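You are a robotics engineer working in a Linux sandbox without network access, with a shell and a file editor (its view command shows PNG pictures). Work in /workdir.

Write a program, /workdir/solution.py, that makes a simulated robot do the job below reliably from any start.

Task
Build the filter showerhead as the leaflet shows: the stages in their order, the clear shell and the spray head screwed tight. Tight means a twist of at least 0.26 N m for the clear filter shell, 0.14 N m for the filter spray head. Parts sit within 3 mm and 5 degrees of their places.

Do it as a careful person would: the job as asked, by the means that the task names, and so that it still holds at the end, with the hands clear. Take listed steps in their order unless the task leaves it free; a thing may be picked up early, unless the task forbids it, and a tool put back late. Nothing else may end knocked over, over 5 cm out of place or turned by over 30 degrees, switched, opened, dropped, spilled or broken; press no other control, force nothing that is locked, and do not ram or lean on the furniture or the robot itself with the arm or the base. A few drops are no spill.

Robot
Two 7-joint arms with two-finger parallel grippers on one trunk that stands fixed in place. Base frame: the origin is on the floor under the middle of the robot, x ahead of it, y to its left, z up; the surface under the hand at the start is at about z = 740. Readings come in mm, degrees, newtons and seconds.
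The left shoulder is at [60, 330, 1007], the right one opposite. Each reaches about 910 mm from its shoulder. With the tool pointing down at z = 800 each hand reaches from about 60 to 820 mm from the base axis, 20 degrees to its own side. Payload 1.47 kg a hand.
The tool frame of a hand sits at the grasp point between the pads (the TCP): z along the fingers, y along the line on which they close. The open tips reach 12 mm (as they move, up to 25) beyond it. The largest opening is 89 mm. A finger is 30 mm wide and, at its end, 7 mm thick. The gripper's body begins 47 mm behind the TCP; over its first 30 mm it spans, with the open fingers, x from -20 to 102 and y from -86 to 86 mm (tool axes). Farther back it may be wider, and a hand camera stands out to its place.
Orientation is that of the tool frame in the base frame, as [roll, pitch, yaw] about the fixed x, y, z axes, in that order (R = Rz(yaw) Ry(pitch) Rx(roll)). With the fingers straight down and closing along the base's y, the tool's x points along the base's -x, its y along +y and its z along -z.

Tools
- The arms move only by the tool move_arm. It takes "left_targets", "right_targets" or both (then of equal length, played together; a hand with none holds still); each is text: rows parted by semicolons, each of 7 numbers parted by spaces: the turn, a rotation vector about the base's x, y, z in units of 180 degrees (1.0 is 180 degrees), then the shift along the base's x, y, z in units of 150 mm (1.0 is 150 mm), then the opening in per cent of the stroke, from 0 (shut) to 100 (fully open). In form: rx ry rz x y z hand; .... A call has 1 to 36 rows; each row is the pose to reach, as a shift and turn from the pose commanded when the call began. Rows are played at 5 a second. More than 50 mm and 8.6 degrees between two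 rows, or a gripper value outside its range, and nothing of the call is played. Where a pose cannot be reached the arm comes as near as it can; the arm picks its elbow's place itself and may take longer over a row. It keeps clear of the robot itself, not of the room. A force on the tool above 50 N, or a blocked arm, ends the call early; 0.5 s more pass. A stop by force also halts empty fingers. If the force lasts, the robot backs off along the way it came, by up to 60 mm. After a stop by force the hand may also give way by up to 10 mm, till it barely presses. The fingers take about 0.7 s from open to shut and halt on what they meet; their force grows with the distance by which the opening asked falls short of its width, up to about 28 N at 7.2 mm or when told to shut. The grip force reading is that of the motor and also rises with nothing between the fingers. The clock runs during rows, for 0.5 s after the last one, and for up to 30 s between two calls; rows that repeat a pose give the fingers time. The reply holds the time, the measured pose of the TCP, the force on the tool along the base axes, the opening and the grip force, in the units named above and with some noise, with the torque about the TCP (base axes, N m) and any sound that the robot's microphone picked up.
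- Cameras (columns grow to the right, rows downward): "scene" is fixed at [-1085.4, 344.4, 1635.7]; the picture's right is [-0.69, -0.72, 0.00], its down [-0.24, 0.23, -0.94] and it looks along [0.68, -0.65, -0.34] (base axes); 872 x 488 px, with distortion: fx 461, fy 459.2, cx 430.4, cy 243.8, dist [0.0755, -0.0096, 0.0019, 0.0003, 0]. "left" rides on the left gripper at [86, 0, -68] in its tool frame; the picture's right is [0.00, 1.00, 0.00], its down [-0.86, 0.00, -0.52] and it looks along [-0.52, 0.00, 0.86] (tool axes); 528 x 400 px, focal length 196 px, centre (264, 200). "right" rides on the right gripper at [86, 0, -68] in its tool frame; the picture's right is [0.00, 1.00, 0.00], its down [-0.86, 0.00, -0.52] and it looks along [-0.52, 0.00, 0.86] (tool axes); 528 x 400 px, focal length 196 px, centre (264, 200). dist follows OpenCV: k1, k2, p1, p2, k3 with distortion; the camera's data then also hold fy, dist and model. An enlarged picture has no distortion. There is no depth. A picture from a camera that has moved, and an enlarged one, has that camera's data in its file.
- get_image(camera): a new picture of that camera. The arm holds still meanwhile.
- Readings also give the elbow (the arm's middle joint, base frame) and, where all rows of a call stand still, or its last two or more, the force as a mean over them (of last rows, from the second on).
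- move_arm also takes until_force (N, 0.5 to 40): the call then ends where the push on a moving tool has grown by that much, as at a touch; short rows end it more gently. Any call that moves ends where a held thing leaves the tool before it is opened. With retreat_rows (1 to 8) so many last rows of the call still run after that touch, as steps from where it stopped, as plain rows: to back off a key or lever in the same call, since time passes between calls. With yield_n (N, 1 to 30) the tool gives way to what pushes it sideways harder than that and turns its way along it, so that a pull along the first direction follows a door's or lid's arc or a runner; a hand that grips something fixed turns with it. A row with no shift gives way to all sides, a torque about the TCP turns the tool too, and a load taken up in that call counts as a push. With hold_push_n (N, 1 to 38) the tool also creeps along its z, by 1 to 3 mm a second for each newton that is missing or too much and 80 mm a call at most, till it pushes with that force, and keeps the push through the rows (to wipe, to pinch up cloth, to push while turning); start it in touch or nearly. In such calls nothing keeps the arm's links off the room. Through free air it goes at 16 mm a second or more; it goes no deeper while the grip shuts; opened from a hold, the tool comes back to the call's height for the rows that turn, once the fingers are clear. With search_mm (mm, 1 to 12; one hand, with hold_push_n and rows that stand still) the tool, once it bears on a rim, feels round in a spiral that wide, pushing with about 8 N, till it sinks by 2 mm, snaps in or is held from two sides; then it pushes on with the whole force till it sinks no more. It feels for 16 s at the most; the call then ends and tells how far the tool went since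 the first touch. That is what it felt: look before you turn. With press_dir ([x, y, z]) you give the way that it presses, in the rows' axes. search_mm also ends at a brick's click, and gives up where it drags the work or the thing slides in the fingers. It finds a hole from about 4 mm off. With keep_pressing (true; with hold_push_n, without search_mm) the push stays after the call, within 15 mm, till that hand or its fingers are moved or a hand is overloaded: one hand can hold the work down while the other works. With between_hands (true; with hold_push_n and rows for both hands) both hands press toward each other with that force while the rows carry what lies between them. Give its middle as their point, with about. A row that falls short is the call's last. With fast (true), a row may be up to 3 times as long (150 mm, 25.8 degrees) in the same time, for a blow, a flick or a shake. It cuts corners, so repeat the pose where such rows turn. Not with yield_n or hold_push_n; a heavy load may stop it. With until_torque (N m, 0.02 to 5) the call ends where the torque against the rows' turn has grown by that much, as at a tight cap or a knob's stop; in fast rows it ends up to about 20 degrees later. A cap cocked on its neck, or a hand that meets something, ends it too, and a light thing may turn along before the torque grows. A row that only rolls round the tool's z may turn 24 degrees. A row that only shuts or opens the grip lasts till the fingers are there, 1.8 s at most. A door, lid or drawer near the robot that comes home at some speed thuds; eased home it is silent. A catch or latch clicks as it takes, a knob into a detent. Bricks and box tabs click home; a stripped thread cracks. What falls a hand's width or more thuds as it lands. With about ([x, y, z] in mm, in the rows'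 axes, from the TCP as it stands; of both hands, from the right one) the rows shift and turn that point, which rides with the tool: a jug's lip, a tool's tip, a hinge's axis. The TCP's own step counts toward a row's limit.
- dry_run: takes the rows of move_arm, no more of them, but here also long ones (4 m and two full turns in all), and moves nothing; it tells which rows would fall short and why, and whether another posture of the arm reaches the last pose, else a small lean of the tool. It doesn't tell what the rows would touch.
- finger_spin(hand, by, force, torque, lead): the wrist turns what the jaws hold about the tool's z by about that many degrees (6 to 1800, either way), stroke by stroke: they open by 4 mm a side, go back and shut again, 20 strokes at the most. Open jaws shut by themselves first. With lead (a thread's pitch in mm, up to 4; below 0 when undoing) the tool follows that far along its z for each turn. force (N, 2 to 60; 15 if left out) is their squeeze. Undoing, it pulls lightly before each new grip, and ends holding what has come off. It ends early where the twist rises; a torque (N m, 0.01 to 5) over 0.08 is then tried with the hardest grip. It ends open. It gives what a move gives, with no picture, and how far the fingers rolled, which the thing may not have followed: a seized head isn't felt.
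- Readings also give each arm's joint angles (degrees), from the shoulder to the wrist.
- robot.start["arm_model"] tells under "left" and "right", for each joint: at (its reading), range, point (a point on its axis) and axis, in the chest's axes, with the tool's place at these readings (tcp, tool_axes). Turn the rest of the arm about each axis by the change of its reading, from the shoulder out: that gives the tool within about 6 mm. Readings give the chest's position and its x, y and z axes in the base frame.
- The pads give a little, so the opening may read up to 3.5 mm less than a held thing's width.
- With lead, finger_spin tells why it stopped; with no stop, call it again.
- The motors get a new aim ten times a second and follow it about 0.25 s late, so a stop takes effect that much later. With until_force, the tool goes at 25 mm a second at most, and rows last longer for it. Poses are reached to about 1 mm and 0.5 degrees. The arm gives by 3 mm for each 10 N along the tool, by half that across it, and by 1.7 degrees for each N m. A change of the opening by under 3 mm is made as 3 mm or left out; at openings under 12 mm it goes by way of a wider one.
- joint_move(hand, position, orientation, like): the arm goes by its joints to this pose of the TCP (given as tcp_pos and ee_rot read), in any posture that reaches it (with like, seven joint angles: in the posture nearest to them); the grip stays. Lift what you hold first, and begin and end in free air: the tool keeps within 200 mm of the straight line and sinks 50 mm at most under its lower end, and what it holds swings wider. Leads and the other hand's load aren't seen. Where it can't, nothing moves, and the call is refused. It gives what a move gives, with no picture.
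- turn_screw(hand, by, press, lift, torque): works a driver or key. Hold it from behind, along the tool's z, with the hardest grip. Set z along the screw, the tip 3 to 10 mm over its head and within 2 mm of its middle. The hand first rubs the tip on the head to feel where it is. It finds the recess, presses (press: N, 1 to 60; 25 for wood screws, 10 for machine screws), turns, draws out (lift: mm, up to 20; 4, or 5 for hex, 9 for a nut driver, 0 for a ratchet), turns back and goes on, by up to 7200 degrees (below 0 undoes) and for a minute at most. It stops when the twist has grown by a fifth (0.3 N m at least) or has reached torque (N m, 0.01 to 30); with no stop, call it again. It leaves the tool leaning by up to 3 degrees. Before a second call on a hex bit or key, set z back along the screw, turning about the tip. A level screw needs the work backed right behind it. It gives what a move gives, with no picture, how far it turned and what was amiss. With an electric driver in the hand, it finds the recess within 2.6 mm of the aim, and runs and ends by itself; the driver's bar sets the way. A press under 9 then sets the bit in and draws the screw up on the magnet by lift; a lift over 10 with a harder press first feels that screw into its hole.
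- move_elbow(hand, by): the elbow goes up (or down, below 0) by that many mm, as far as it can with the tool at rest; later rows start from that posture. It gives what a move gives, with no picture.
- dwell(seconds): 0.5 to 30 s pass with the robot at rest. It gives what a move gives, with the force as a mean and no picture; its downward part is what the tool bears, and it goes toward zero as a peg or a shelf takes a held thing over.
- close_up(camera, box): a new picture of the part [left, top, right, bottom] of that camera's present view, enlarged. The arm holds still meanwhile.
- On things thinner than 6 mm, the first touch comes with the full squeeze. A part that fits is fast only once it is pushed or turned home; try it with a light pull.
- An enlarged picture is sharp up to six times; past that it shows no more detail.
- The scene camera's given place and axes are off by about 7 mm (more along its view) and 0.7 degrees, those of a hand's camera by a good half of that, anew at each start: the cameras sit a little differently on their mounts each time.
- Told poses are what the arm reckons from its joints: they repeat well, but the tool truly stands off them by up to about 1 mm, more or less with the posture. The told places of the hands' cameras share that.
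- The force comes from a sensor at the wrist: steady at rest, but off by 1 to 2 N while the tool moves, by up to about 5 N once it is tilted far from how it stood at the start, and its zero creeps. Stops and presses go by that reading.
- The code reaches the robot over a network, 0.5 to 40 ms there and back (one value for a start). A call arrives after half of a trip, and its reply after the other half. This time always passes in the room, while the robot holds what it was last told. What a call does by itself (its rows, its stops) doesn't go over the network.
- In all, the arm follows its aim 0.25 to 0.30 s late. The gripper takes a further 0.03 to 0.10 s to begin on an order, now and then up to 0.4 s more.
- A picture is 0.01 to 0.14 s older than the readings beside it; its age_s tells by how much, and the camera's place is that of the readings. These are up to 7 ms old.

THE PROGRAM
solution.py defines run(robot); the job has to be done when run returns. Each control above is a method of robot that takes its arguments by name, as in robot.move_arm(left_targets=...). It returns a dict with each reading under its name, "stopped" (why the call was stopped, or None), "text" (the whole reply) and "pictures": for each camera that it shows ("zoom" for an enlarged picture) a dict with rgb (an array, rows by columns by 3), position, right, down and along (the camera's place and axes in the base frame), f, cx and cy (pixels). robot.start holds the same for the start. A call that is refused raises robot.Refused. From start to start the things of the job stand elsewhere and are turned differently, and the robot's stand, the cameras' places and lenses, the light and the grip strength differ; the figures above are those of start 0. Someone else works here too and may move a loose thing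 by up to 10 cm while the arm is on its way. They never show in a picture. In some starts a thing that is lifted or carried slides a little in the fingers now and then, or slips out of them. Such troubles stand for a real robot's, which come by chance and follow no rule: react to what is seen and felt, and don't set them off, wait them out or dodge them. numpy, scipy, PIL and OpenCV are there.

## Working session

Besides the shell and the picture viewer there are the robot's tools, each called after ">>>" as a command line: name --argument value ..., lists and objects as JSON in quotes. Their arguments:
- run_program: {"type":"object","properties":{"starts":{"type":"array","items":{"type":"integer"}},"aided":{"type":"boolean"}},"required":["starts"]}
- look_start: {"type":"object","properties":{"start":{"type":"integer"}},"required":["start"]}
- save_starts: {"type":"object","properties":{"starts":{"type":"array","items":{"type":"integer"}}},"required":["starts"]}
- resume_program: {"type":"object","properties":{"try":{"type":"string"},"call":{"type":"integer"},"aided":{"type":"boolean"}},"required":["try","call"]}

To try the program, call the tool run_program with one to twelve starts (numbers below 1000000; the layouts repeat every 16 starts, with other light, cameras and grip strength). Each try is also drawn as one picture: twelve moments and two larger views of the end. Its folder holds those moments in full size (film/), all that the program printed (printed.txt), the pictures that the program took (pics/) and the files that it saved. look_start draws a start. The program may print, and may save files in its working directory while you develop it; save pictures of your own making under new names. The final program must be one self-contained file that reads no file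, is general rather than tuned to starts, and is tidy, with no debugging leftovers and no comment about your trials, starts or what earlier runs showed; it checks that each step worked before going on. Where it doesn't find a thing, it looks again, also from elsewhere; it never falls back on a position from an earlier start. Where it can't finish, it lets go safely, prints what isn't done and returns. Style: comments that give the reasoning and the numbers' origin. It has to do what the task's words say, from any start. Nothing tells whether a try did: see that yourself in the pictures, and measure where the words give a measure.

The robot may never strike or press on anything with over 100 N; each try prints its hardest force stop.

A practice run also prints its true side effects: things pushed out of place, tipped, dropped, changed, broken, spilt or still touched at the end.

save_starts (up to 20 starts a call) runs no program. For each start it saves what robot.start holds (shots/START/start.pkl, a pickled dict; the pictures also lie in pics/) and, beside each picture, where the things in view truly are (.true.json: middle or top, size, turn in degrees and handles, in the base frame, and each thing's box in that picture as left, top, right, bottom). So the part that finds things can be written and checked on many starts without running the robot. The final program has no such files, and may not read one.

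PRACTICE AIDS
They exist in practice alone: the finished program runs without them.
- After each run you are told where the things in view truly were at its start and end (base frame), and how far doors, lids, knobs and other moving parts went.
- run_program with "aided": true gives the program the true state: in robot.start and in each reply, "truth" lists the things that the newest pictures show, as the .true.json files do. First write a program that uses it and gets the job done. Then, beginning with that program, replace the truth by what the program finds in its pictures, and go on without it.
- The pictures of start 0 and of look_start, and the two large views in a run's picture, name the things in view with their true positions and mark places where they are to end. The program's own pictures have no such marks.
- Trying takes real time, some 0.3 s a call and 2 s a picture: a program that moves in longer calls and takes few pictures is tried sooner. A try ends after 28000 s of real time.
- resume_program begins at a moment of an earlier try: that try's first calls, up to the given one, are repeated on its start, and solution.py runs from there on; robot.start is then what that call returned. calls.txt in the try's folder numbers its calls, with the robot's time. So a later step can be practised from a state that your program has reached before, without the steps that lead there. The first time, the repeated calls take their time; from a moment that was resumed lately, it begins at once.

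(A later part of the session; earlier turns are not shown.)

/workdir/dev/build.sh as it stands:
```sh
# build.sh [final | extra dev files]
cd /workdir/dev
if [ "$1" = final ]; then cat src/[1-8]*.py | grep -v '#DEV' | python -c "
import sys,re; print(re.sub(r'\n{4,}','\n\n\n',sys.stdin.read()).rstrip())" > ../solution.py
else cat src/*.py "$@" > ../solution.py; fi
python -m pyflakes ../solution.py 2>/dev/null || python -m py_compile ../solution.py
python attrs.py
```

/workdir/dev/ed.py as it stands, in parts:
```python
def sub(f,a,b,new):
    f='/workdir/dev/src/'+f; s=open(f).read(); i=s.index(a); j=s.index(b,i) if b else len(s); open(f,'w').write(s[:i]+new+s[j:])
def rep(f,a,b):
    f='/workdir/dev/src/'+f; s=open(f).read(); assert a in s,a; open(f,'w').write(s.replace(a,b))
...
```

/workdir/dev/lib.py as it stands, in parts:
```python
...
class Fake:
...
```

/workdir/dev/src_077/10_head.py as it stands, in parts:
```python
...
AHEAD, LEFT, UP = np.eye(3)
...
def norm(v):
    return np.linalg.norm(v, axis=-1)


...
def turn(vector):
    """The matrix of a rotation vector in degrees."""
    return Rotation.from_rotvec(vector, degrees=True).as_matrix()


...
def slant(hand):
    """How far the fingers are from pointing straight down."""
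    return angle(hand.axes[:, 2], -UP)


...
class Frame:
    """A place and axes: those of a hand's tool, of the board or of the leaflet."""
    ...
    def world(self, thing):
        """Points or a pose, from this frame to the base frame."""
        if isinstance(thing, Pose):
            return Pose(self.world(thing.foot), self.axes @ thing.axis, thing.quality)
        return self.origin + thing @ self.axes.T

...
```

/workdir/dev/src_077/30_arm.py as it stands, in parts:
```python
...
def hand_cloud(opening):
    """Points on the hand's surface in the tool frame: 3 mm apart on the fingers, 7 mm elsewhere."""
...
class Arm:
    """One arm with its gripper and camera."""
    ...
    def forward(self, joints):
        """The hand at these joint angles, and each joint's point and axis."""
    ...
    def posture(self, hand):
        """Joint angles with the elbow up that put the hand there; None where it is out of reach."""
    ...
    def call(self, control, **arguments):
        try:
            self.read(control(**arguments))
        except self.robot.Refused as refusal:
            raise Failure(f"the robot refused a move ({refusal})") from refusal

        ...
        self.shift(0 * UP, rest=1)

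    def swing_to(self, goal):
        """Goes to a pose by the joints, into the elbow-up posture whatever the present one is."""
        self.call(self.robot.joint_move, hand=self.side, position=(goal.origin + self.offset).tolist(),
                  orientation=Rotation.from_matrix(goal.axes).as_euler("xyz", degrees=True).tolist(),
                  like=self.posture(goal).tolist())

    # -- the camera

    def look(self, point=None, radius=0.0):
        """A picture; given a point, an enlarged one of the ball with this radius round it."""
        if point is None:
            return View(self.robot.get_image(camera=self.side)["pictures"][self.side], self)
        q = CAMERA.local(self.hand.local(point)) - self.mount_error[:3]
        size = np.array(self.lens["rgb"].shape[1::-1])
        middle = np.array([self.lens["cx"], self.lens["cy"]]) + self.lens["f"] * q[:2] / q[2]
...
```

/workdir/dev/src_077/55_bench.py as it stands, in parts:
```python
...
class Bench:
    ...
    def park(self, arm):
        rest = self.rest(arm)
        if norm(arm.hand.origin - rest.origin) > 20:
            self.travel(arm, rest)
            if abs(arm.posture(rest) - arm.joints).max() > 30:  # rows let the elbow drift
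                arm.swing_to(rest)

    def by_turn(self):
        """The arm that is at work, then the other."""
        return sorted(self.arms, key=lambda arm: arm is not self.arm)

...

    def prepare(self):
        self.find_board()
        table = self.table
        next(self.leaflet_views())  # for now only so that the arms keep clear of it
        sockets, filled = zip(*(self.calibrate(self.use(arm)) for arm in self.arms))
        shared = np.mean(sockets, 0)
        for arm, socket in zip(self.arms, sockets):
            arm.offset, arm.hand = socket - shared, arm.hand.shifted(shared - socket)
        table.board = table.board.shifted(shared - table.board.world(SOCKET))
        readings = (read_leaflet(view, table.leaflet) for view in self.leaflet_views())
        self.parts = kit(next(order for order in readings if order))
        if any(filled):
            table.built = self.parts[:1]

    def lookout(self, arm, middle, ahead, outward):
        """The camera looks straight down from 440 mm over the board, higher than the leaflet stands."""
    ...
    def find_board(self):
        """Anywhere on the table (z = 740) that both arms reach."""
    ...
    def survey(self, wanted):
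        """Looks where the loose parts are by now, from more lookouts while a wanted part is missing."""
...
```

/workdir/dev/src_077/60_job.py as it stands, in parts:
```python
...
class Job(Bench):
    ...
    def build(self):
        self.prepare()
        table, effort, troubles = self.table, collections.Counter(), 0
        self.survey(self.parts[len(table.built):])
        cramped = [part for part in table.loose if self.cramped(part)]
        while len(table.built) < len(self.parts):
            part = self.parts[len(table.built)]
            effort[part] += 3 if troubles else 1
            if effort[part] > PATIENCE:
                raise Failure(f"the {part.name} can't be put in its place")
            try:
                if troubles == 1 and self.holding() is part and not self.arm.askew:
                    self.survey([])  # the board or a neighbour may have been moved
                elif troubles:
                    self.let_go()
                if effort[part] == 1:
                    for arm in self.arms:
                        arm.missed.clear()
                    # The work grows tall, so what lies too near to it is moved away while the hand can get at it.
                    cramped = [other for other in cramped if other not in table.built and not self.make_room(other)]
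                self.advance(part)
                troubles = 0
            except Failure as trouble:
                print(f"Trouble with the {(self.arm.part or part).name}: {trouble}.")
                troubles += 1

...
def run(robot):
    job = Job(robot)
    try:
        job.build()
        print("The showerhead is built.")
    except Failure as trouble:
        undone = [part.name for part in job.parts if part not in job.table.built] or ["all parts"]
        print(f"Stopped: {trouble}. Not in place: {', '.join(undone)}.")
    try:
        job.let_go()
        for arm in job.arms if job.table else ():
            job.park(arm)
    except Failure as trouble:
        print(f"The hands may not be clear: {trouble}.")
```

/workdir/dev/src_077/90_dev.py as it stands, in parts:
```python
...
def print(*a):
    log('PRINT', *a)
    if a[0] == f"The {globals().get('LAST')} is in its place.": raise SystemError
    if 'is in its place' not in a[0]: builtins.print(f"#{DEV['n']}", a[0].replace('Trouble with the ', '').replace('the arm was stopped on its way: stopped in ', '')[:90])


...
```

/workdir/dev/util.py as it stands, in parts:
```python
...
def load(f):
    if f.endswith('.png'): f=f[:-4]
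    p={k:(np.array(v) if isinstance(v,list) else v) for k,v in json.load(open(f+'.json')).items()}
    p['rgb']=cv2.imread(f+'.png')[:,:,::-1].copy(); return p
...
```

```bash
cd /workdir; ls runs | tail -15; ls runs/077_start411; cat runs/077_start411/calls.txt; cat runs/077_start411/printed.txt; head -20 runs/077_start411/log.txt; head -4 runs/077_start4*/calls.txt
```

```text
074_start318
075_start311
076_start306
077_start401
077_start402
077_start403
077_start404
077_start405
077_start406
077_start407
077_start409
077_start410
077_start411
077_start414
077_start415
film
film.png
log.txt
pics
printed.txt
solution.py
views.pkl
#1 Stopped: the robot refused a move (it found no way there; nothing moved). Not in place: al
1 calls 0 pictures 0 s, cpu 0
#0       __init__<__init__<__init__<_jinit l t0.0/0 p[ 532.   267.5 1012.4] w-0 tilt0 F[0. 0. 0.] T[0. 0. 0.] op88.8 g0.0 q[ -77   22   96  109  -23   75 -155]
#0       __init__<__init__<__init__<_jinit r t0.0/0 p[ 379.6  -94.8 1105.9] w-0 tilt0 F[0. 0. 0.] T[0. 0. 0.] op88.8 g0.0 q[  45  -15   -7  110   -2   85 -142]
#1 PRINT Stopped: the robot refused a move (it found no way there; nothing moved). Not in place: all parts.
==> runs/077_start401/calls.txt <==
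1 2.5 s joint_move
2 4.2 s joint_move
3 4.2 s get_image
4 4.3 s get_image

==> runs/077_start402/calls.txt <==
1 1.9 s joint_move
2 4.1 s joint_move
3 4.2 s get_image
4 4.2 s get_image

==> runs/077_start403/calls.txt <==
1 2.2 s joint_move
2 4.1 s joint_move
3 4.1 s get_image
4 4.1 s get_image

==> runs/077_start404/calls.txt <==
1 1.8 s joint_move
2 4.3 s joint_move
3 4.3 s get_image
4 4.3 s get_image

==> runs/077_start405/calls.txt <==
1 2.2 s joint_move
2 4.2 s joint_move
3 4.2 s get_image
4 4.3 s get_image

==> runs/077_start406/calls.txt <==
1 6.0 s joint_move
2 7.8 s joint_move
3 7.8 s get_image
4 7.8 s get_image

==> runs/077_start407/calls.txt <==
1 2.6 s joint_move
2 4.5 s joint_move
3 4.5 s get_image
4 4.5 s get_image

==> runs/077_start409/calls.txt <==
1 2.5 s joint_move
2 4.3 s joint_move
3 4.3 s get_image
4 4.4 s get_image

==> runs/077_start410/calls.txt <==
1 1.9 s joint_move
2 3.4 s joint_move
3 3.4 s get_image
4 3.4 s get_image

==> runs/077_start414/calls.txt <==
1 2.5 s joint_move
2 5.0 s joint_move
3 5.1 s get_image
4 5.1 s get_image

==> runs/077_start415/calls.txt <==
1 5.9 s joint_move
2 7.4 s joint_move
3 7.5 s get_image
4 7.5 s get_imagecat: runs/077_start411/calls.txt: No such file or directory
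```

```bash
cd /workdir; python - <<'E'
import pickle,glob,numpy as np,os
for d in sorted(glob.glob('shots/*'),key=lambda s:(int(s.split('/')[1])%16,int(s.split('/')[1]))):
    f=d+'/start.pkl'
    if not os.path.exists(f): continue
    s=pickle.load(open(f,'rb'))
    print(d[6:].rjust(5),int(d[6:])%16,*[f"{np.round(s[a+'_tcp_pos']).astype(int)} {np.round(s[a+'_joint angles']).astype(int)}" for a in('left','right')])
s=pickle.load(open('shots/411/start.pkl','rb'))
print(s['text']); print(s['arm_model']['left']['range'])
E
for r in runs/07[347]_*; do echo $r $(( ${r##*start} % 16 )); grep -E '^#[012] ' $r/log.txt | sed -E 's/.* ([lr]) t([0-9.]+)\S* p(\[[^]]*\]).* q(\[[^]]*\]).*/\1 \2 \3 \4/' | tr '\n' ' '; echo; done
```

```text
    0 0 [ 362  151 1113] [  61  -26  -22  116  -10   89 -139] [ 359 -156 1106] [  57  -27  -20  118   -9   88 -140]
   16 0 [ 359  157 1092] [  62  -28  -24  121  -11   86 -138] [ 411 -213 1029] [  79  -34  -47  126  -25   79 -138]
    1 1 [ 433  374 1088] [-73 -35  48 115  25  90 149] [ 379 -100 1072] [  54  -17  -15  117   -4   80 -140]
   17 1 [ 449  386 1095] [-52 -21  35 112  12  85 160] [ 460  -49 1041] [  31    2    4  103    0   76 -145]
 2033 1 [ 451  286 1030] [  54  -23  -41  123  -15   75 -160] [ 383  -78 1066] [  43  -13   -5  115   -1   79 -141]
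    2 2 [ 381   91 1068] [  38  -16   -1  116    0   79 -143] [ 378 -266 1062] [  72  -45  -41  128  -28   90 -139]
   18 2 [ 439  146 1042] [  40  -12  -13  117   -3   75 -152] [ 344 -188 1110] [  63  -35  -25  121  -14   91 -138]
    3 3 [ 388  252 1064] [  82  -47  -45  125  -32   92 -134] [ 372 -123 1080] [  58  -22  -20  118   -7   82 -139]
   19 3 [ 392  247 1102] [  84  -44  -44  118  -30   97 -134] [ 376 -110 1075] [  56  -19  -18  118   -6   81 -140]
 4035 3 [ 384  259 1082] [  81  -48  -44  123  -31   95 -134] [ 379  -96 1089] [  45  -16   -7  113   -2   82 -142]
    4 4 [ 436  154 1039] [  40  -13  -14  118   -3   74 -152] [ 350 -176 1098] [  63  -33  -25  122  -13   88 -138]
   20 4 [ 359  156 1102] [  61  -28  -23  119  -11   87 -139] [ 425 -243 1041] [  90  -45  -55  122  -35   88 -134]
    5 5 [ 357  161 1089] [  63  -30  -24  122  -12   86 -138] [ 442 -138 1038] [  84  -17  -50  116  -13   76 -142]
   21 5 [ 405  225 1078] [  78  -36  -44  120  -24   88 -139] [ 381  -87 1116] [  45  -14   -7  107   -2   87 -141]
    6 6 [ 373  275 1075] [  80  -52  -43  126  -33   96 -134] [ 384  -73 1063] [  41  -13   -2  115   -1   78 -141]
   22 6 [ 392  246 1104] [  84  -44  -44  117  -29   97 -135] [ 384  -80 1054] [  43  -14   -4  117   -1   77 -141]
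    7 7 [ 401  231 1032] [  81  -42  -48  128  -30   84 -135] [ 448 -113 1029] [  36   -6   -6  114   -1   73 -150]
   23 7 [ 402  229 1044] [  82  -41  -48  126  -29   85 -135] [ 445 -125 1026] [  44   -8  -15  116   -2   72 -150]
    8 8 [ 365  284 1097] [  48  -38  -26  124  -16   90 -154] [ 390  -37 1090] [  37   -7    4  104    0   83 -139]
   24 8 [ 398  341 1088] [  60  -42  -42  121  -26   92 -154] [ 450 -109 1028] [  31   -6   -2  113    0   72 -150]
 1032 8 [ 288  660 1045] [-36 -16 -17 120  -5  75 129] [ 481  -94 1097] [  25    1    4   94    0   85 -151]
    9 9 [ 378  267 1062] [  39  -33  -21  129  -11   82 -157] [ 461  -38 1112] [  25    4   12   88   -1   88 -143]
   25 9 [ 412  295 1019] [  48  -30  -35  131  -17   75 -158] [ 463  -18 1105] [  26    7   13   86   -2   87 -141]
   10 10 [ 503  376 1023] [-89 -26  70 114  25  77 154] [ 390  -38 1047] [  38   -8    4  112    0   76 -139]
   26 10 [ 458  448 1014] [-68 -18  45 122  13  72 152] [ 386  -64 1114] [  38  -10    1  104    0   86 -141]
 3034 10 [ 370  278 1096] [  65  -43  -36  123  -23   93 -144] [ 462  -13 1087] [  26    7   13   89   -2   84 -141]
   11 11 [ 404  226 1077] [  36  -24  -16  122   -6   82 -157] [ 369 -132 1121] [  60  -22  -21  112   -8   89 -140]
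   27 11 [ 405  224 1054] [  76  -36  -44  124  -24   84 -140] [ 443 -136 1041] [  58  -11  -28  115   -5   75 -148]
  411 11 [ 532  268 1012] [ -77   22   96  109  -23   75 -155] [ 380  -95 1106] [  45  -15   -7  110   -2   85 -142]
   12 12 [ 358  159 1102] [  61  -29  -23  119  -11   87 -139] [ 421 -192 1018] [  81  -30  -49  125  -23   76 -139]
   28 12 [ 426  181 1016] [  39  -16  -15  125   -4   71 -154] [ 365 -142 1083] [  60  -25  -22  120   -9   84 -139]
   13 13 [ 429  476 1063] [-60 -19  32 117  10  80 149] [ 528  -19 1037] [  11   19   27   84   -9   80 -141]
   29 13 [ 437  463 1087] [-79 -25  47 112  18  85 144] [ 462  -25 1029] [  29    5    9  101   -1   74 -142]
   14 14 [ 349  176 1104] [  62  -32  -24  121  -13   89 -138] [ 383  -82 1110] [  45  -13   -6  108   -2   86 -141]
   30 14 [ 406  222 1078] [  84  -39  -47  119  -28   90 -136] [ 449 -112 1048] [  34   -6   -5  111   -1   76 -150]
   15 15 [ 496  376 1026] [-87 -28  68 114  26  78 152] [ 463   -5 1117] [  27   10   14   81   -2   90 -140]
   31 15 [ 378  267 1086] [  67  -42  -37  124  -24   91 -143] [ 460  -39 1025] [  24    3   12  104   -1   73 -144]
time_s: 0.0
left_tcp_pos: [532.0, 267.5, 1012.4]
left_ee_rot: [180.0, 0.0, 179.9]
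left_wrist_force: [0.0, 0.0, 0.0]
left_wrist_torque: [0.0, 0.0, 0.0]
left_opening: 88.8
left_gripper_force: 0.0
left_joint angles: [-77.3, 22.0, 95.7, 108.8, -22.8, 74.7, -155.0]
left_elbow: [134.0, 421.1, 1280.8]
right_tcp_pos: [379.6, -94.8, 1105.9]
right_ee_rot: [180.0, 0.0, -180.0]
right_wrist_force: [0.0, 0.0, 0.0]
right_wrist_torque: [0.0, 0.0, 0.0]
right_opening: 88.8
right_gripper_force: 0.0
right_joint angles: [44.9, -15.4, -7.2, 110.0, -1.9, 85.3, -141.9]
right_elbow: [45.1, -354.0, 1303.1]
chest position: [0.0, 0.1, 1006.9]
chest axes: [[1.0, -0.0004, 0.0], [0.0004, 1.0, 0.0], [0.0, 0.0, 1.0]]
[[-175.0, 175.0], [-116.0, 118.0], [-175.0, 175.0], [-3.0, 181.0], [-175.0, 175.0], [-95.0, 178.0], [-175.0, 175.0]]
runs/073_start200 8
l 0.0 [ 422.5  264.1 1090.2] [  51  -26  -32  117  -13   85 -157] r 0.0 [ 388.6  -50.2 1100.1] [  37   -9    3  105    0   84 -140] l 2.0 [ 480.3  295.  1088.4] [ -10  -10   -1  111   28   85 -104] r 3.8 [ 479.4 -295.6 1088.1] [ -10  -10    0  111   28   85 -104] 
runs/073_start201 9
l 0.0 [ 500.4  435.7 1062.4] [-90 -16  67 107  15  80 154] r 0.0 [ 384.9  -70.9 1089.3] [  38  -12    0  110    0   82 -141] l 5.8 [ 480.4  294.6 1088.5] [ -13  -10    2  111   28   85 -105] r 7.6 [ 479.5 -295.6 1088.5] [ -10  -10    0  111   28   85 -104] 
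runs/073_start202 10
l 0.0 [ 396.1  363.3 1043.8] [  56  -44  -44  129  -29   86 -157] r 0.0 [ 389.7  -36.3 1076.1] [  37   -7    4  107    0   80 -139] l 2.1 [ 480.8  294.5 1088.2] [ -10  -10    0  111   28   85 -104] r 3.9 [ 479.2 -295.2 1087.9] [ -10  -10    0  111   28   85 -104] 
runs/073_start203 11
l 0.0 [ 410.7  215.3 1089.9] [  85  -37  -47  116  -26   91 -136] r 0.0 [ 386.   -63.8 1068.7] [  38  -11    2  112    0   79 -141] l 2.6 [ 481.1  295.2 1088.5] [ -10  -10   -1  111   28   85 -104] r 4.3 [ 479.8 -294.5 1088.6] [ -10  -10    0  111   28   85 -104] 
runs/073_start204 12
l 0.0 [ 345.1  185.1 1111.7] [  61  -34  -23  120  -13   91 -139] r 0.0 [ 417.8 -201.5 1043.6] [  81  -32  -48  123  -24   81 -138] l 2.1 [ 481.1  295.2 1088.4] [  -9  -10   -1  111   28   85 -104] r 4.7 [ 479.9 -295.  1088.3] [ -10  -10    0  111   28   85 -104] 
runs/073_start205 13
l 0.0 [ 398.6  442.8 1055.4] [-66 -31  36 125  18  82 144] r 0.0 [ 462.2  -22.5 1067. ] [  25    6   13   94   -1   80 -142] l 5.6 [ 480.7  295.2 1087.7] [ -11  -10    1  111   28   85 -104] r 7.9 [ 480.5 -294.4 1088.2] [  -9  -10   -1  111   27   85 -104] 
runs/073_start206 14
l 0.0 [ 407.8  218.7 1102.6] [  36  -22  -15  116   -6   86 -157] r 0.0 [ 437.2 -152.2 1066.7] [  86  -21  -51  113  -16   81 -140] l 1.8 [ 480.7  295.3 1088.5] [ -10  -10   -1  111   28   85 -104] r 4.4 [ 479.2 -294.8 1088. ] [ -10  -10   -1  111   28   85 -104] 
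runs/073_start207 15
l 0.0 [ 413.2  356.3 1082.9] [-51 -31  35 121  17  86 158] r 0.0 [ 460.1  -49.  1117.6] [  27    3    9   88    0   88 -144] l 5.9 [ 480.2  294.9 1088.4] [ -13  -10    2  111   28   85 -105] r 7.6 [ 479.6 -295.1 1087.9] [  -9  -10   -1  111   28   85 -104] 
runs/073_start208 0
l 0.0 [ 355.   164.9 1111.4] [  61  -29  -23  118  -11   89 -139] r 0.0 [ 410.7 -213.8 1031. ] [  79  -35  -48  126  -26   80 -138] l 2.1 [ 480.4  295.2 1088. ] [ -10  -10   -1  111   28   85 -104] r 4.6 [ 480.1 -295.1 1088.2] [ -10  -10   -1  111   28   85 -104] 
runs/073_start209 1
l 0.0 [ 386.7  255.2 1122.4] [  45  -30  -22  116  -11   91 -155] r 0.0 [ 377.4 -106.2 1104.9] [  47  -17  -10  112   -3   85 -142] l 1.9 [ 481.1  295.8 1087.8] [  -9  -10   -1  111   28   85 -104] r 3.7 [ 479.4 -295.3 1088. ] [ -10  -10    0  111   28   85 -104] 
runs/073_start210 2
l 0.0 [ 375.4  111.8 1070.7] [  52  -19  -14  119   -5   80 -141] r 0.0 [ 432.5 -237.8 1073. ] [  92  -42  -54  116  -33   92 -135] l 2.0 [ 480.9  295.4 1088.4] [ -10  -10   -1  111   28   85 -104] r 4.8 [ 480.  -294.8 1087.9] [  -9  -10   -1  111   27   85 -104] 
runs/073_start211 3
l 0.0 [ 343.5  188.2 1121.8] [  64  -34  -25  119  -14   93 -138] r 0.0 [ 445.3 -124.3 1035.6] [  44   -8  -15  114   -2   74 -150] l 2.2 [ 481.2  295.3 1088.2] [ -10  -10   -1  111   28   85 -104] r 4.0 [ 479.9 -295.  1088.4] [ -10  -10    0  111   28   85 -104] 
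runs/074_start304 0
l 0.0 [ 435.   157.6 1032.8] [  40  -13  -14  120   -3   73 -153] r 0.0 [ 438.8 -145.5 1026.9] [  83  -18  -50  118  -15   74 -142] l 1.8 [ 480.2  295.7 1088.2] [ -10  -10   -1  111   28   85 -104] r 4.4 [ 479.6 -294.9 1088.3] [ -10  -10   -1  111   28   85 -105] 
runs/074_start306 2
l 0.0 [ 454.6   89.1 1018.1] [  29   -3    3  112    0   71 -149] r 0.0 [ 441.4 -242.4 1021.4] [  97  -49  -60  122  -41   88 -131] l 1.6 [ 480.8  295.3 1088.7] [ -10  -10   -1  111   28   85 -104] r 4.5 [ 480.1 -295.2 1088.2] [ -10  -10   -1  111   28   85 -105] 
runs/074_start307 3
l 0.0 [ 395.8  240.3 1115.6] [  85  -42  -44  114  -28   98 -135] r 0.0 [ 384.6  -74.2 1077.3] [  41  -13   -2  112    0   80 -141] l 2.6 [ 481.1  294.8 1088. ] [ -10  -10   -1  111   28   85 -104] r 4.4 [ 479.  -295.2 1088.3] [  -9  -10   -1  111   28   85 -104] 
runs/074_start308 4
l 0.0 [ 446.3  125.8 1028.6] [  52   -9  -22  116   -4   73 -149] r 0.0 [ 424.6 -184.9 1040.7] [  81  -28  -48  121  -21   79 -139] l 2.0 [ 480.6  295.2 1088.2] [ -10  -10    0  111   28   85 -104] r 4.5 [ 479.6 -295.3 1088.1] [  -9  -10   -1  111   28   85 -104] 
runs/074_start309 5
l 0.0 [ 334.6  203.9 1122.1] [  74  -41  -30  120  -19   96 -132] r 0.0 [ 452.  -100.5 1020.7] [  30   -5    0  113    0   71 -150] l 2.4 [ 480.8  296.  1088.3] [ -10  -10   -1  111   28   85 -104] r 4.1 [ 479.  -295.4 1088.1] [ -10  -10   -1  111   28   85 -104] 
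runs/074_start310 6
l 0.0 [ 430.3  296.9 1016.1] [  67  -35  -49  128  -26   78 -151] r 0.0 [ 450.1 -108.7 1050.6] [  32   -6   -2  110    0   76 -150] l 2.4 [ 480.8  294.8 1087.8] [ -10  -10    0  111   28   85 -104] r 4.1 [ 479.3 -295.1 1088.5] [ -10  -10   -1  111   28   85 -104] 
runs/074_start311 7
l 0.0 [ 416.9  202.1 1017.4] [  78  -30  -47  127  -23   76 -140] r 0.0 [ 448.5 -114.3 1021.6] [  34   -6   -4  115    0   72 -150] l 2.5 [ 480.5  295.1 1088.3] [ -11  -10    0  111   28   85 -105] r 4.3 [ 478.9 -295.1 1088.5] [ -10  -10   -1  111   28   85 -104] 
runs/074_start312 8
l 0.0 [ 393.8  245.1 1097.8] [  77  -40  -42  119  -25   93 -139] r 0.0 [ 385.7  -67.7 1096.8] [  38  -11    0  108    0   84 -141] l 2.5 [ 480.7  294.8 1088.5] [ -10  -10   -1  111   27   85 -104] r 4.3 [ 479.2 -295.6 1088.1] [ -10  -10   -1  111   28   85 -104] 
runs/074_start313 9
l 0.0 [ 347.2  305.5 1117.7] [  81  -58  -38  120  -33  108 -133] r 0.0 [ 384.7  -72.7 1099.2] [  39  -12    0  108    0   84 -142] l 2.5 [ 480.9  294.5 1088.1] [ -10  -10    0  111   28   85 -104] r 4.4 [ 480.  -295.  1088.4] [ -10  -10   -1  111   28   85 -104] 
runs/074_start316 12
l 0.0 [ 457.3  239.4 1067.4] [  67  -21  -45  114  -15   81 -154] r 0.0 [ 582.4 -321.3 1019.5] [ 115  -42  -89   95  -42   87 -150] l 2.3 [ 480.6  294.4 1088.1] [ -10  -10   -1  111   28   85 -104] r 5.5 [ 479.8 -295.  1088.5] [  -9  -10   -1  111   28   85 -104] 
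runs/074_start317 13
l 0.0 [ 350.   302.8 1108.4] [  56  -45  -30  124  -21   96 -149] r 0.0 [ 462.3  -13.4 1060.3] [  27    7   12   94   -1   80 -141] l 2.1 [ 480.9  295.  1087.8] [ -11  -10    0  111   28   85 -104] r 3.6 [ 479.6 -295.2 1087.9] [ -10  -10   -1  111   28   85 -104] 
runs/074_start318 14
l 0.0 [ 413.3  207.7 1071.4] [  70  -28  -40  119  -18   84 -144] r 0.0 [ 447.8 -117.6 1045.6] [  41   -7  -12  112   -2   75 -150] l 2.4 [ 480.6  294.8 1088. ] [ -10  -10    0  111   28   85 -104] r 4.2 [ 480.2 -295.1 1088.1] [ -10  -10   -1  111   28   85 -104] 
runs/077_start401 1
l 0.0 [ 383.2  259.7 1102.3] [  76  -43  -41  120  -27   95 -139] r 0.0 [ 386.8  -62.2 1082.8] [  35  -11    4  110    1   81 -141] l 2.5 [ 480.6  295.  1088.5] [ -10  -10    0  111   28   85 -104] r 4.2 [ 479.6 -295.4 1088.3] [ -10  -10   -1  111   28   85 -104] 
runs/077_start402 2
l 0.0 [ 376.5  108.  1066.6] [  42  -18   -6  119   -2   79 -143] r 0.0 [ 456.9 -300.2 1046.5] [  64  -26  -49  119  -20   79 -158] l 1.9 [ 480.3  295.3 1088.4] [ -10  -10   -1  111   28   85 -104] r 4.1 [ 479.3 -294.5 1088. ] [ -11  -10    0  111   28   85 -104] 
runs/077_start403 3
l 0.0 [ 400.6  284.  1034.6] [  56  -35  -38  130  -21   80 -152] r 0.0 [ 383.1  -81.6 1055.7] [  45  -14   -7  117   -2   77 -141] l 2.2 [ 480.7  294.9 1088.3] [ -10  -10    0  111   28   85 -104] r 4.1 [ 480.  -295.2 1088. ] [ -10  -10   -1  111   28   85 -104] 
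runs/077_start404 4
l 0.0 [ 420.2  193.9 1024.3] [  38  -19  -16  126   -5   72 -155] r 0.0 [ 414.7 -205.2 1080.8] [  80  -32  -45  117  -22   87 -139] l 1.8 [ 480.5  295.2 1088.4] [ -10  -10   -1  111   28   85 -104] r 4.3 [ 479.4 -294.7 1087.9] [  -9  -10   -1  111   27   85 -104] 
runs/077_start405 5
l 0.0 [ 388.5  251.2 1082.2] [  63  -36  -35  123  -20   88 -146] r 0.0 [ 370.6 -126.8 1120.1] [  57  -21  -19  112   -7   89 -140] l 2.2 [ 480.5  294.7 1088.5] [ -10  -10    0  111   28   85 -104] r 4.2 [ 479.6 -295.1 1088.4] [ -10  -10    0  111   28   85 -104] 
runs/077_start406 6
l 0.0 [ 501.8  426.2 1038.2] [-53  -7  38 111   4  74 164] r 0.0 [ 389.8  -37.3 1081.6] [  38   -7    3  106    0   81 -139] l 6.0 [ 480.5  294.8 1088.7] [ -14  -10    4  111   28   85 -104] r 7.8 [ 479.  -294.8 1088.3] [ -10  -10    0  111   28   85 -104] 
runs/077_start407 7
l 0.0 [ 394.6  242.2 1101.6] [  84  -43  -45  117  -29   96 -135] r 0.0 [ 381.4  -90.1 1091.5] [  46  -15   -8  112   -2   83 -141] l 2.6 [ 480.3  294.9 1088. ] [ -10  -10    0  111   27   85 -104] r 4.5 [ 479.9 -295.3 1088.3] [  -9  -10   -1  111   28   85 -104] 
runs/077_start409 9
l 0.0 [ 377.4  267.2 1070.2] [  74  -47  -42  126  -29   92 -138] r 0.0 [ 387.3  -58.4 1051.8] [  35  -10    4  114    1   76 -141] l 2.5 [ 480.6  294.8 1087.7] [ -10  -10   -1  111   28   85 -104] r 4.3 [ 479.8 -295.1 1088.4] [ -10  -10   -1  111   28   85 -104] 
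runs/077_start410 10
l 0.0 [ 365.5  283.6 1104.8] [  37  -35  -19  123  -11   90 -159] r 0.0 [ 462.1  -28.1 1059.3] [  28    5   10   96   -1   79 -142] l 1.9 [ 480.4  294.9 1087.8] [ -10  -10    0  111   28   85 -104] r 3.4 [ 479.1 -294.7 1088.3] [ -10  -10    0  111   28   85 -104] 
runs/077_start411 11
l 0.0 [ 532.   267.5 1012.4] [ -77   22   96  109  -23   75 -155] r 0.0 [ 379.6  -94.8 1105.9] [  45  -15   -7  110   -2   85 -142] #1 PRINT Stopped: the robot refused a move (it found no way there; nothing moved). Not in place: all parts. 
runs/077_start414 14
l 0.0 [ 475.5  266.1 1013.2] [  77  -24  -59  120  -21   74 -153] r 0.0 [ 426.2 -180.8 1043.7] [  82  -27  -49  120  -20   79 -140] l 2.5 [ 481.2  295.2 1088.2] [ -10  -10   -1  111   28   85 -104] r 5.0 [ 479.8 -294.8 1088.4] [ -10  -10   -1  111   28   85 -104] 
runs/077_start415 15
l 0.0 [ 371.   376.9 1087.5] [-45 -36  25 126  15  88 155] r 0.0 [ 536.7  -46.2 1028.8] [   5   17   31   87   -9   78 -143] l 5.9 [ 480.4  294.7 1088.7] [ -10  -10   -1  111   27   85 -104] r 7.4 [ 479.4 -295.3 1088.3] [ -11  -10    0  111   28   85 -105] 
```

View /workdir/shots/411/pics/000_scene.png

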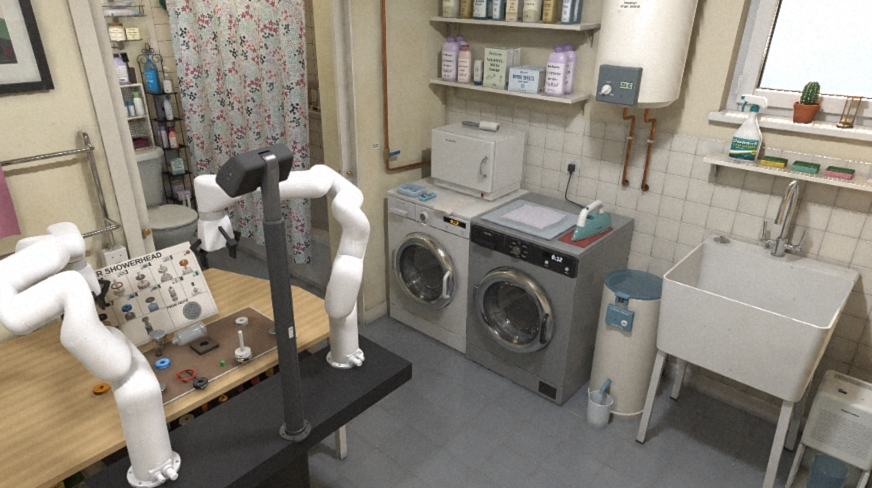

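```bash
cd /workdir; python - <<'E'
import json
for t in json.load(open('shots/411/pics/000_scene.true.json')) if isinstance(json.load(open('shots/411/pics/000_scene.true.json')),list) else json.load(open('shots/411/pics/000_scene.true.json')).items():
    print(str(t)[:220])
E
cd dev; cat > t50.py <<'E'
from lib import *
import pickle
class R: pass
for n in (411,1,15,3):
    r=R(); r.start=pickle.load(open(f'../shots/{n}/start.pkl','rb'))
    a=Arm(r,'left')
    g=np.array([-10,-10,0,111,28,85,-104.])
    print(n)
    for s in np.linspace(0,1,9):
        h,p,_=a.forward(a.joints*(1-s)+g*s); print(h.origin.round(), round(slant(h)))
E
PYTHONPATH=. python t50.py; head -30 lib.py
```

```text
('time_s', 0.0)
('things', [{'name': 'shower filter base', 'centre': [294.0, -84.0, 809.0], 'size': [58.0, 58.0, 122.0], 'yaw': -26.0, 'tilt': 0, 'foot_top_z': [748.0, 870.0], 'box': [234, 330, 252, 365]}, {'name': 'filter housing seal'
import pickle,json,glob,os,sys
_src=''.join(''.join(l for l in open(f) if 'trace(' not in l) for f in sorted(glob.glob('/workdir/dev/src/[1-8]*.py')))
open('/workdir/dev/_all.py','w').write(_src+'\nlog=print\nversus=lambda *a:""\n')
from _all import *
from util import load,proj,ortho
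np.set_printoptions(suppress=True, precision=2, linewidth=200)
class Fake:
    def __init__(s,n): s.start=pickle.load(open(f'/workdir/shots/{n}/start.pkl','rb'))
def truth(n):
    T={}
    for m,c in [(m,c) for m in (n%16+16,n%16,n) for c in ('scene','left','right')]:
        for t in json.load(open(f'/workdir/shots/{m}/pics/000_{c}.true.json'))['things']:
            k=t['name'].split(); k=k[0] if k[-1]=='stage' else k[-1]
            if k=='board' and t['centre'][2]<700: continue
            if k=='screen': T.setdefault('screens',{})[t['centre'][1]>-40]=t
            else: T[k]=t
    for i,(c,t) in enumerate(sorted(T.pop('screens').items(),key=lambda q:-q[0])): T[f'screen{i}']=t
    return T
class _A: pass
def views(run,start="*"):
    """the pictures that the program took in this run, in order"""
    d=glob.glob(f'/workdir/runs/{run:03d}_start{start}')[0]
    V=pickle.load(open(d+'/views.pkl','rb'))
    fs=sorted([f for f in glob.glob(d+'/pics/*.png')],key=lambda f:int(os.path.basename(f).split('_')[0]))[-len(V):]
    out=[]
    for f,v in zip(fs,V):
        a=_A(); a.hand=Frame(*v['hand'][:2]); a.opening=v['hand'][2]; a.offset=v.get('offset',np.zeros(3)); a.mount_error=v['mount']; a.side=v['side']; a.brown=v.get('brown')
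        w=View(load(f),a); w.file=f; w.n=v['n']; w.side=v['side']; w.info=v; out.append(w)
    return out
def draw(v,items=(),s=2,label=None):Traceback (most recent call last):
  File "/workdir/dev/t50.py", line 1, in <module>
    from lib import *
  File "/workdir/dev/lib.py", line 4, in <module>
    from _all import *
  File "/workdir/dev/_all.py", line 18, in <module>
    import cv2
ModuleNotFoundError: No module named 'cv2'
```

```bash
cd /workdir/dev; echo $PYTHONPATH; python t50.py; python - <<'E'
import json
for c in ('scene','left'):
  for t in json.load(open(f'/workdir/shots/411/pics/000_{c}.true.json'))['things']:
    if 'leaflet' in t['name'] or 'board' in t['name']: print(str(t)[:220])
E
```

```text
411
[ 532.  268. 1012.] 0
[518. 271. 982.] 7
[506. 276. 966.] 11
[497. 282. 963.] 14
[491. 286. 971.] 15
[487. 289. 989.] 16
[ 485.  290. 1016.] 18
[ 483.  290. 1050.] 22
[ 480.  290. 1089.] 28
1
[ 433.  374. 1088.] 0
[ 437.  360. 1103.] 5
[ 441.  349. 1113.] 9
[ 445.  339. 1120.] 14
[ 451.  330. 1122.] 18
[ 457.  322. 1119.] 21
[ 465.  312. 1113.] 24
[ 472.  302. 1103.] 26
[ 480.  290. 1089.] 28
15
[ 496.  377. 1026.] 0
[ 495.  359. 1052.] 5
[ 491.  345. 1073.] 9
[ 488.  333. 1089.] 13
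[ 485.  323. 1099.] 17
[ 482.  314. 1103.] 20
[ 481.  306. 1103.] 23
[ 480.  298. 1098.] 26
[ 480.  290. 1089.] 28
3
[ 389.  252. 1065.] 0
[ 383.  263. 1086.] 2
[ 380.  267. 1101.] 4
[ 383.  267. 1109.] 6
[ 392.  265. 1112.] 9
[ 407.  265. 1111.] 12
[ 428.  267. 1105.] 17
[ 453.  275. 1097.] 22
[ 480.  290. 1089.] 28
{'name': 'brown work board', 'centre': [444.0, -40.0, 752.0], 'size': [530.0, 320.0, 24.0], 'yaw': -90.0, 'tilt': 0, 'foot_top_z': [740.0, 764.0], 'box': [141, 307, 298, 407]}
{'name': 'shower filter leaflet', 'centre': [751.0, 8.0, 873.0], 'size': [420.0, 193.0, 265.0], 'yaw': -91.0, 'tilt': 0, 'foot_top_z': [740.0, 1005.0], 'box': [93, 242, 219, 348]}
{'name': 'brown work board', 'centre': [444.0, -40.0, 752.0], 'size': [530.0, 320.0, 24.0], 'yaw': -90.0, 'tilt': 0, 'foot_top_z': [740.0, 764.0], 'box': [0, 0, 242, 181]}
{'name': 'shower filter leaflet', 'centre': [751.0, 8.0, 873.0], 'size': [420.0, 193.0, 265.0], 'yaw': -91.0, 'tilt': 0, 'foot_top_z': [740.0, 1005.0], 'box': [0, 200, 244, 400]}
```

View /workdir/shots/411/pics/000_left.png

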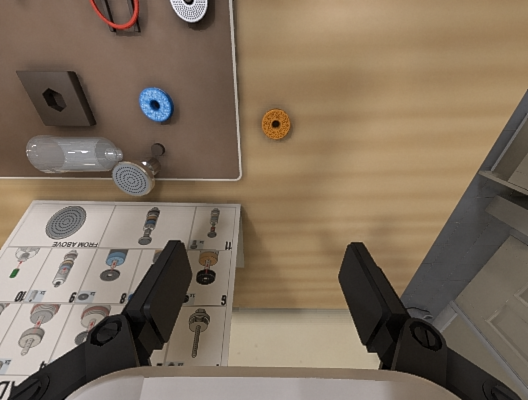

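```bash
cd /workdir/dev; cat > e90.py <<'E'
from ed import *
sub(A,'    def swing_to(self, goal):','    # -- the camera','''    def swing_to(self, goal, joints=None, halvings=3):
        """Goes to a pose by the joints, into the elbow-up posture whatever the present one is.
        The robot refuses a way that sags by over 50 mm; each half of it sags only a quarter as much."""
        joints = self.posture(goal) if joints is None else joints
        try:
            self.call(self.robot.joint_move, hand=self.side, position=(goal.origin + self.offset).tolist(),
                      orientation=Rotation.from_matrix(goal.axes).as_euler("xyz", degrees=True).tolist(),
                      like=joints.tolist())
        except Failure:
            if not halvings:
                raise
            between = (self.joints + joints) / 2
            middle = Frame((self.hand.origin + goal.origin) / 2, self.forward(between)[0].axes)
            self.swing_to(middle, between, halvings - 1)
            self.swing_to(goal, joints, halvings - 1)

''')
rep(B,'''    def by_turn(self):''','''    def withdraw(self):
        for arm in self.by_turn() if self.table else ():
            self.park(arm)

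    def by_turn(self):''')
rep(B,'''    def prepare(self):
        self.find_board()
''','''    def prepare(self, retries=2):
        try:
            self.take_stock()
        except Failure as trouble:
            if not retries:
                raise
            print(f"Trouble in looking round: {trouble}.")
            self.withdraw()
            self.prepare(retries - 1)

    def take_stock(self):
        """Finds the board, calibrates the cameras, reads the leaflet and finds the parts."""
        self.find_board()
''')
rep(B,'arm.offset, arm.hand = socket - shared, arm.hand','arm.offset, arm.hand = arm.offset + socket - shared, arm.hand')
rep(B,'''            table.built = self.parts[:1]
''','''            table.built = self.parts[:1]
        self.survey(self.parts[len(table.built):])
''')
rep(J,'''        self.survey(self.parts[len(table.built):])
''','')
rep(J,'''        for arm in job.arms if job.table else ():
            job.park(arm)
''','''        job.withdraw()
''')
E
python e90.py; cat ed.py; sed -n '/def swing_to/,/def look(/p' src/30_arm.py; sh build.sh
```

```text
def sub(f,a,b,new):
    f='/workdir/dev/src/'+f; s=open(f).read(); i=s.index(a); j=s.index(b,i) if b else len(s); open(f,'w').write(s[:i]+new+s[j:])
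def rep(f,a,b):
    f='/workdir/dev/src/'+f; s=open(f).read(); assert a in s,a; open(f,'w').write(s.replace(a,b))
H,V,A,P,T,L,B,J,D='10_head.py 20_view.py 30_arm.py 35_parts.py 40_table.py 50_plan.py 55_bench.py 60_job.py 90_dev.py'.split()
    def swing_to(self, goal, joints=None, halvings=3):
        """Goes to a pose by the joints, into the elbow-up posture whatever the present one is.
        The robot refuses a way that sags by over 50 mm; each half of it sags only a quarter as much."""
        joints = self.posture(goal) if joints is None else joints
        try:
            self.call(self.robot.joint_move, hand=self.side, position=(goal.origin + self.offset).tolist(),
                      orientation=Rotation.from_matrix(goal.axes).as_euler("xyz", degrees=True).tolist(),
                      like=joints.tolist())
        except Failure:
            if not halvings:
                raise
            between = (self.joints + joints) / 2
            middle = Frame((self.hand.origin + goal.origin) / 2, self.forward(between)[0].axes)
            self.swing_to(middle, between, halvings - 1)
            self.swing_to(goal, joints, halvings - 1)

    # -- the camera

    def look(self, point=None, radius=0.0):
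unknown attrs: []
unused: [] []
```

>>> save_starts --starts '[5000,5001,5002,5003,5004,5005,5006,5007,5008,5009,5010,5011,5012,5013,5014,5015,5016,5017,5018,5019]'

```text
shots/5000: start.pkl, pics/000_scene.true.json, pics/000_right.true.json, pics/000_left.true.json
shots/5001: start.pkl, pics/000_scene.true.json, pics/000_right.true.json, pics/000_left.true.json
shots/5002: start.pkl, pics/000_scene.true.json, pics/000_right.true.json, pics/000_left.true.json
shots/5003: start.pkl, pics/000_scene.true.json, pics/000_right.true.json, pics/000_left.true.json
shots/5004: start.pkl, pics/000_scene.true.json, pics/000_right.true.json, pics/000_left.true.json
shots/5005: start.pkl, pics/000_scene.true.json, pics/000_right.true.json, pics/000_left.true.json
shots/5006: start.pkl, pics/000_scene.true.json, pics/000_right.true.json, pics/000_left.true.json
shots/5007: start.pkl, pics/000_scene.true.json, pics/000_right.true.json, pics/000_left.true.json
shots/5008: start.pkl, pics/000_scene.true.json, pics/000_right.true.json, pics/000_left.true.json
shots/5009: start.pkl, pics/000_scene.true.json, pics/000_right.true.json, pics/000_left.true.json
shots/5010: start.pkl, pics/000_scene.true.json, pics/000_right.true.json, pics/000_left.true.json
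shots/5011: start.pkl, pics/000_scene.true.json, pics/000_right.true.json, pics/000_left.true.json
shots/5012: start.pkl, pics/000_scene.true.json, pics/000_right.true.json, pics/000_left.true.json
shots/5013: start.pkl, pics/000_scene.true.json, pics/000_right.true.json, pics/000_left.true.json
shots/5014: start.pkl, pics/000_scene.true.json, pics/000_right.true.json, pics/000_left.true.json
shots/5015: start.pkl, pics/000_scene.true.json, pics/000_right.true.json, pics/000_left.true.json
shots/5016: start.pkl, pics/000_scene.true.json, pics/000_right.true.json, pics/000_left.true.json
shots/5017: start.pkl, pics/000_scene.true.json, pics/000_right.true.json, pics/000_left.true.json
shots/5018: start.pkl, pics/000_scene.true.json, pics/000_right.true.json, pics/000_left.true.json
shots/5019: start.pkl, pics/000_scene.true.json, pics/000_right.true.json, pics/000_left.true.json
```

>>> save_starts --starts '[5020,5021,5022,5023,5024,5025,5026,5027,5028,5029,5030,5031,5032,5033,5034,5035,5036,5037,5038,5039]'

```text
shots/5020: start.pkl, pics/000_scene.true.json, pics/000_right.true.json, pics/000_left.true.json
shots/5021: start.pkl, pics/000_scene.true.json, pics/000_right.true.json, pics/000_left.true.json
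shots/5022: start.pkl, pics/000_scene.true.json, pics/000_right.true.json, pics/000_left.true.json
shots/5023: start.pkl, pics/000_scene.true.json, pics/000_right.true.json, pics/000_left.true.json
shots/5024: start.pkl, pics/000_scene.true.json, pics/000_right.true.json, pics/000_left.true.json
shots/5025: start.pkl, pics/000_scene.true.json, pics/000_right.true.json, pics/000_left.true.json
shots/5026: start.pkl, pics/000_scene.true.json, pics/000_right.true.json, pics/000_left.true.json
shots/5027: start.pkl, pics/000_scene.true.json, pics/000_right.true.json, pics/000_left.true.json
shots/5028: start.pkl, pics/000_scene.true.json, pics/000_right.true.json, pics/000_left.true.json
shots/5029: start.pkl, pics/000_scene.true.json, pics/000_right.true.json, pics/000_left.true.json
shots/5030: start.pkl, pics/000_scene.true.json, pics/000_right.true.json, pics/000_left.true.json
shots/5031: start.pkl, pics/000_scene.true.json, pics/000_right.true.json, pics/000_left.true.json
shots/5032: start.pkl, pics/000_scene.true.json, pics/000_right.true.json, pics/000_left.true.json
shots/5033: start.pkl, pics/000_scene.true.json, pics/000_right.true.json, pics/000_left.true.json
shots/5034: start.pkl, pics/000_scene.true.json, pics/000_right.true.json, pics/000_left.true.json
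shots/5035: start.pkl, pics/000_scene.true.json, pics/000_right.true.json, pics/000_left.true.json
shots/5036: start.pkl, pics/000_scene.true.json, pics/000_right.true.json, pics/000_left.true.json
shots/5037: start.pkl, pics/000_scene.true.json, pics/000_right.true.json, pics/000_left.true.json
shots/5038: start.pkl, pics/000_scene.true.json, pics/000_right.true.json, pics/000_left.true.json
shots/5039: start.pkl, pics/000_scene.true.json, pics/000_right.true.json, pics/000_left.true.json
```

```bash
cd /workdir/dev; cat > t50.py <<'E'
from lib import *
rows=[]
for d in glob.glob('../shots/*/start.pkl'):
    n=int(d.split('/')[2]); r=Fake(n)
    T={t['name']:t for c in('scene','left','right') for t in json.load(open(f'/workdir/shots/{n}/pics/000_{c}.true.json'))['things']}
    lf=T['shower filter leaflet']; F=Frame(np.array(lf['centre']),turn(UP*(lf['yaw']+90)))
    # sheet points
    s,u=np.meshgrid(np.linspace(0,300,16),np.linspace(-210,210,22)); s=s.ravel();u=u.ravel()
    sheet=F.world(np.c_[-96.5+s*.5,u,-132.5+s*.866+5])
    for side in('left','right'):
        a=Arm(r,side); g=np.array([-10,-10,0,111,28,85,-104.])
        hs=[a.forward(a.joints*(1-s)+g*s)[0] for s in np.linspace(0,1,13)]
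        sag=min(hs[0].origin[2],hs[-1].origin[2])-min(h.origin[2] for h in hs)
        c=hand_cloud(89)[::9]
        ds=[norm(h.world(c)[:,None]-sheet[None]).min() for h in hs]
        rows.append((n,side,round(sag),round(ds[0]),round(min(ds)),a.hand.origin.round(),a.joints.round()))
for r in sorted(rows,key=lambda r:-r[2])[:6]: print(*r)
print()
for r in sorted(rows,key=lambda r:r[4])[:6]: print(*r)
print()
for r in sorted(rows,key=lambda r:-norm(r[5]-[420,(1 if r[1]=='left' else -1)*200,1070]))[:8]: print(*r)
E
python t50.py
```

```text
Traceback (most recent call last):
  File "/workdir/dev/t50.py", line 6, in <module>
    lf=T['shower filter leaflet']; F=Frame(np.array(lf['centre']),turn(UP*(lf['yaw']+90)))
       ~^^^^^^^^^^^^^^^^^^^^^^^^^
KeyError: 'shower filter leaflet'
```

```bash
cd /workdir/dev; sed -i "s/for c in('scene','left','right') for t in json.load(open(f'\/workdir\/shots\/{n}\//for m in (n%16,n%16+16,n) for c in('scene','left','right') for t in json.load(open(f'\/workdir\/shots\/{m}\//; s/    lf=T\['shower/    if 'shower filter leaflet' not in T: print('no leaflet',n); continue\n    lf=T['shower/" t50.py; python t50.py
```

```text
no leaflet 3
no leaflet 5018
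no leaflet 4035
no leaflet 23
no leaflet 5008
no leaflet 5001
no leaflet 5015
no leaflet 5012
no leaflet 26
no leaflet 9
no leaflet 2
no leaflet 25
no leaflet 5010
no leaflet 19
no leaflet 5028
no leaflet 5036
no leaflet 5033
no leaflet 5020
no leaflet 5017
no leaflet 5004
no leaflet 5026
no leaflet 7
no leaflet 0
no leaflet 5027
no leaflet 20
no leaflet 10
no leaflet 18
no leaflet 5031
no leaflet 12
no leaflet 5024
no leaflet 16
no leaflet 4
no leaflet 28
411 left 50 225 200 [ 532.  268. 1012.] [ -77.   22.   96.  109.  -23.   75. -155.]
5014 right 7 377 265 [ 389.  -40. 1089.] [  38.   -8.    4.  105.    0.   82. -139.]
8 right 7 354 218 [ 390.  -37. 1090.] [  37.   -7.    4.  104.    0.   83. -139.]
5030 right 5 384 269 [ 380.  -96. 1092.] [  48.  -16.  -10.  113.   -3.   83. -141.]
5002 right 5 353 315 [ 495.  -15. 1094.] [  16.   14.   24.   81.   -5.   87. -140.]
3034 right 4 378 325 [ 462.  -13. 1087.] [  26.    7.   13.   89.   -2.   84. -141.]

13 right 0 175 161 [ 528.  -19. 1037.] [  11.   19.   27.   84.   -9.   80. -141.]
5021 right 0 235 184 [ 461.   38. 1037.] [  36.   13.    8.   89.   -2.   78. -136.]
29 right 0 229 188 [ 462.  -25. 1029.] [  29.    5.    9.  101.   -1.   74. -142.]
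5005 right 2 262 198 [ 462.   -1. 1097.] [  28.    9.   12.   85.   -2.   86. -139.]
411 left 50 225 200 [ 532.  268. 1012.] [ -77.   22.   96.  109.  -23.   75. -155.]
5037 right 1 264 200 [ 462.  -16. 1100.] [  27.    7.   12.   87.   -2.   86. -141.]

1032 left 0 662 319 [ 288.  660. 1045.] [-36. -16. -17. 120.  -5.  75. 129.]
5005 left 0 356 232 [ 428.  477. 1058.] [-74. -23.  43. 118.  16.  80. 144.]
13 left 0 357 233 [ 429.  476. 1063.] [-60. -19.  32. 117.  10.  80. 149.]
29 left 0 354 232 [ 437.  463. 1087.] [-79. -25.  47. 112.  18.  85. 144.]
5034 left 0 381 331 [ 453.  453. 1027.] [-68. -19.  45. 120.  14.  74. 151.]
5021 right 0 235 184 [ 461.   38. 1037.] [  36.   13.    8.   89.   -2.   78. -136.]
5021 left 0 313 233 [ 467.  425. 1091.] [-85. -26.  57. 108.  22.  87. 148.]
13 right 0 175 161 [ 528.  -19. 1037.] [  11.   19.   27.   84.   -9.   80. -141.]
```

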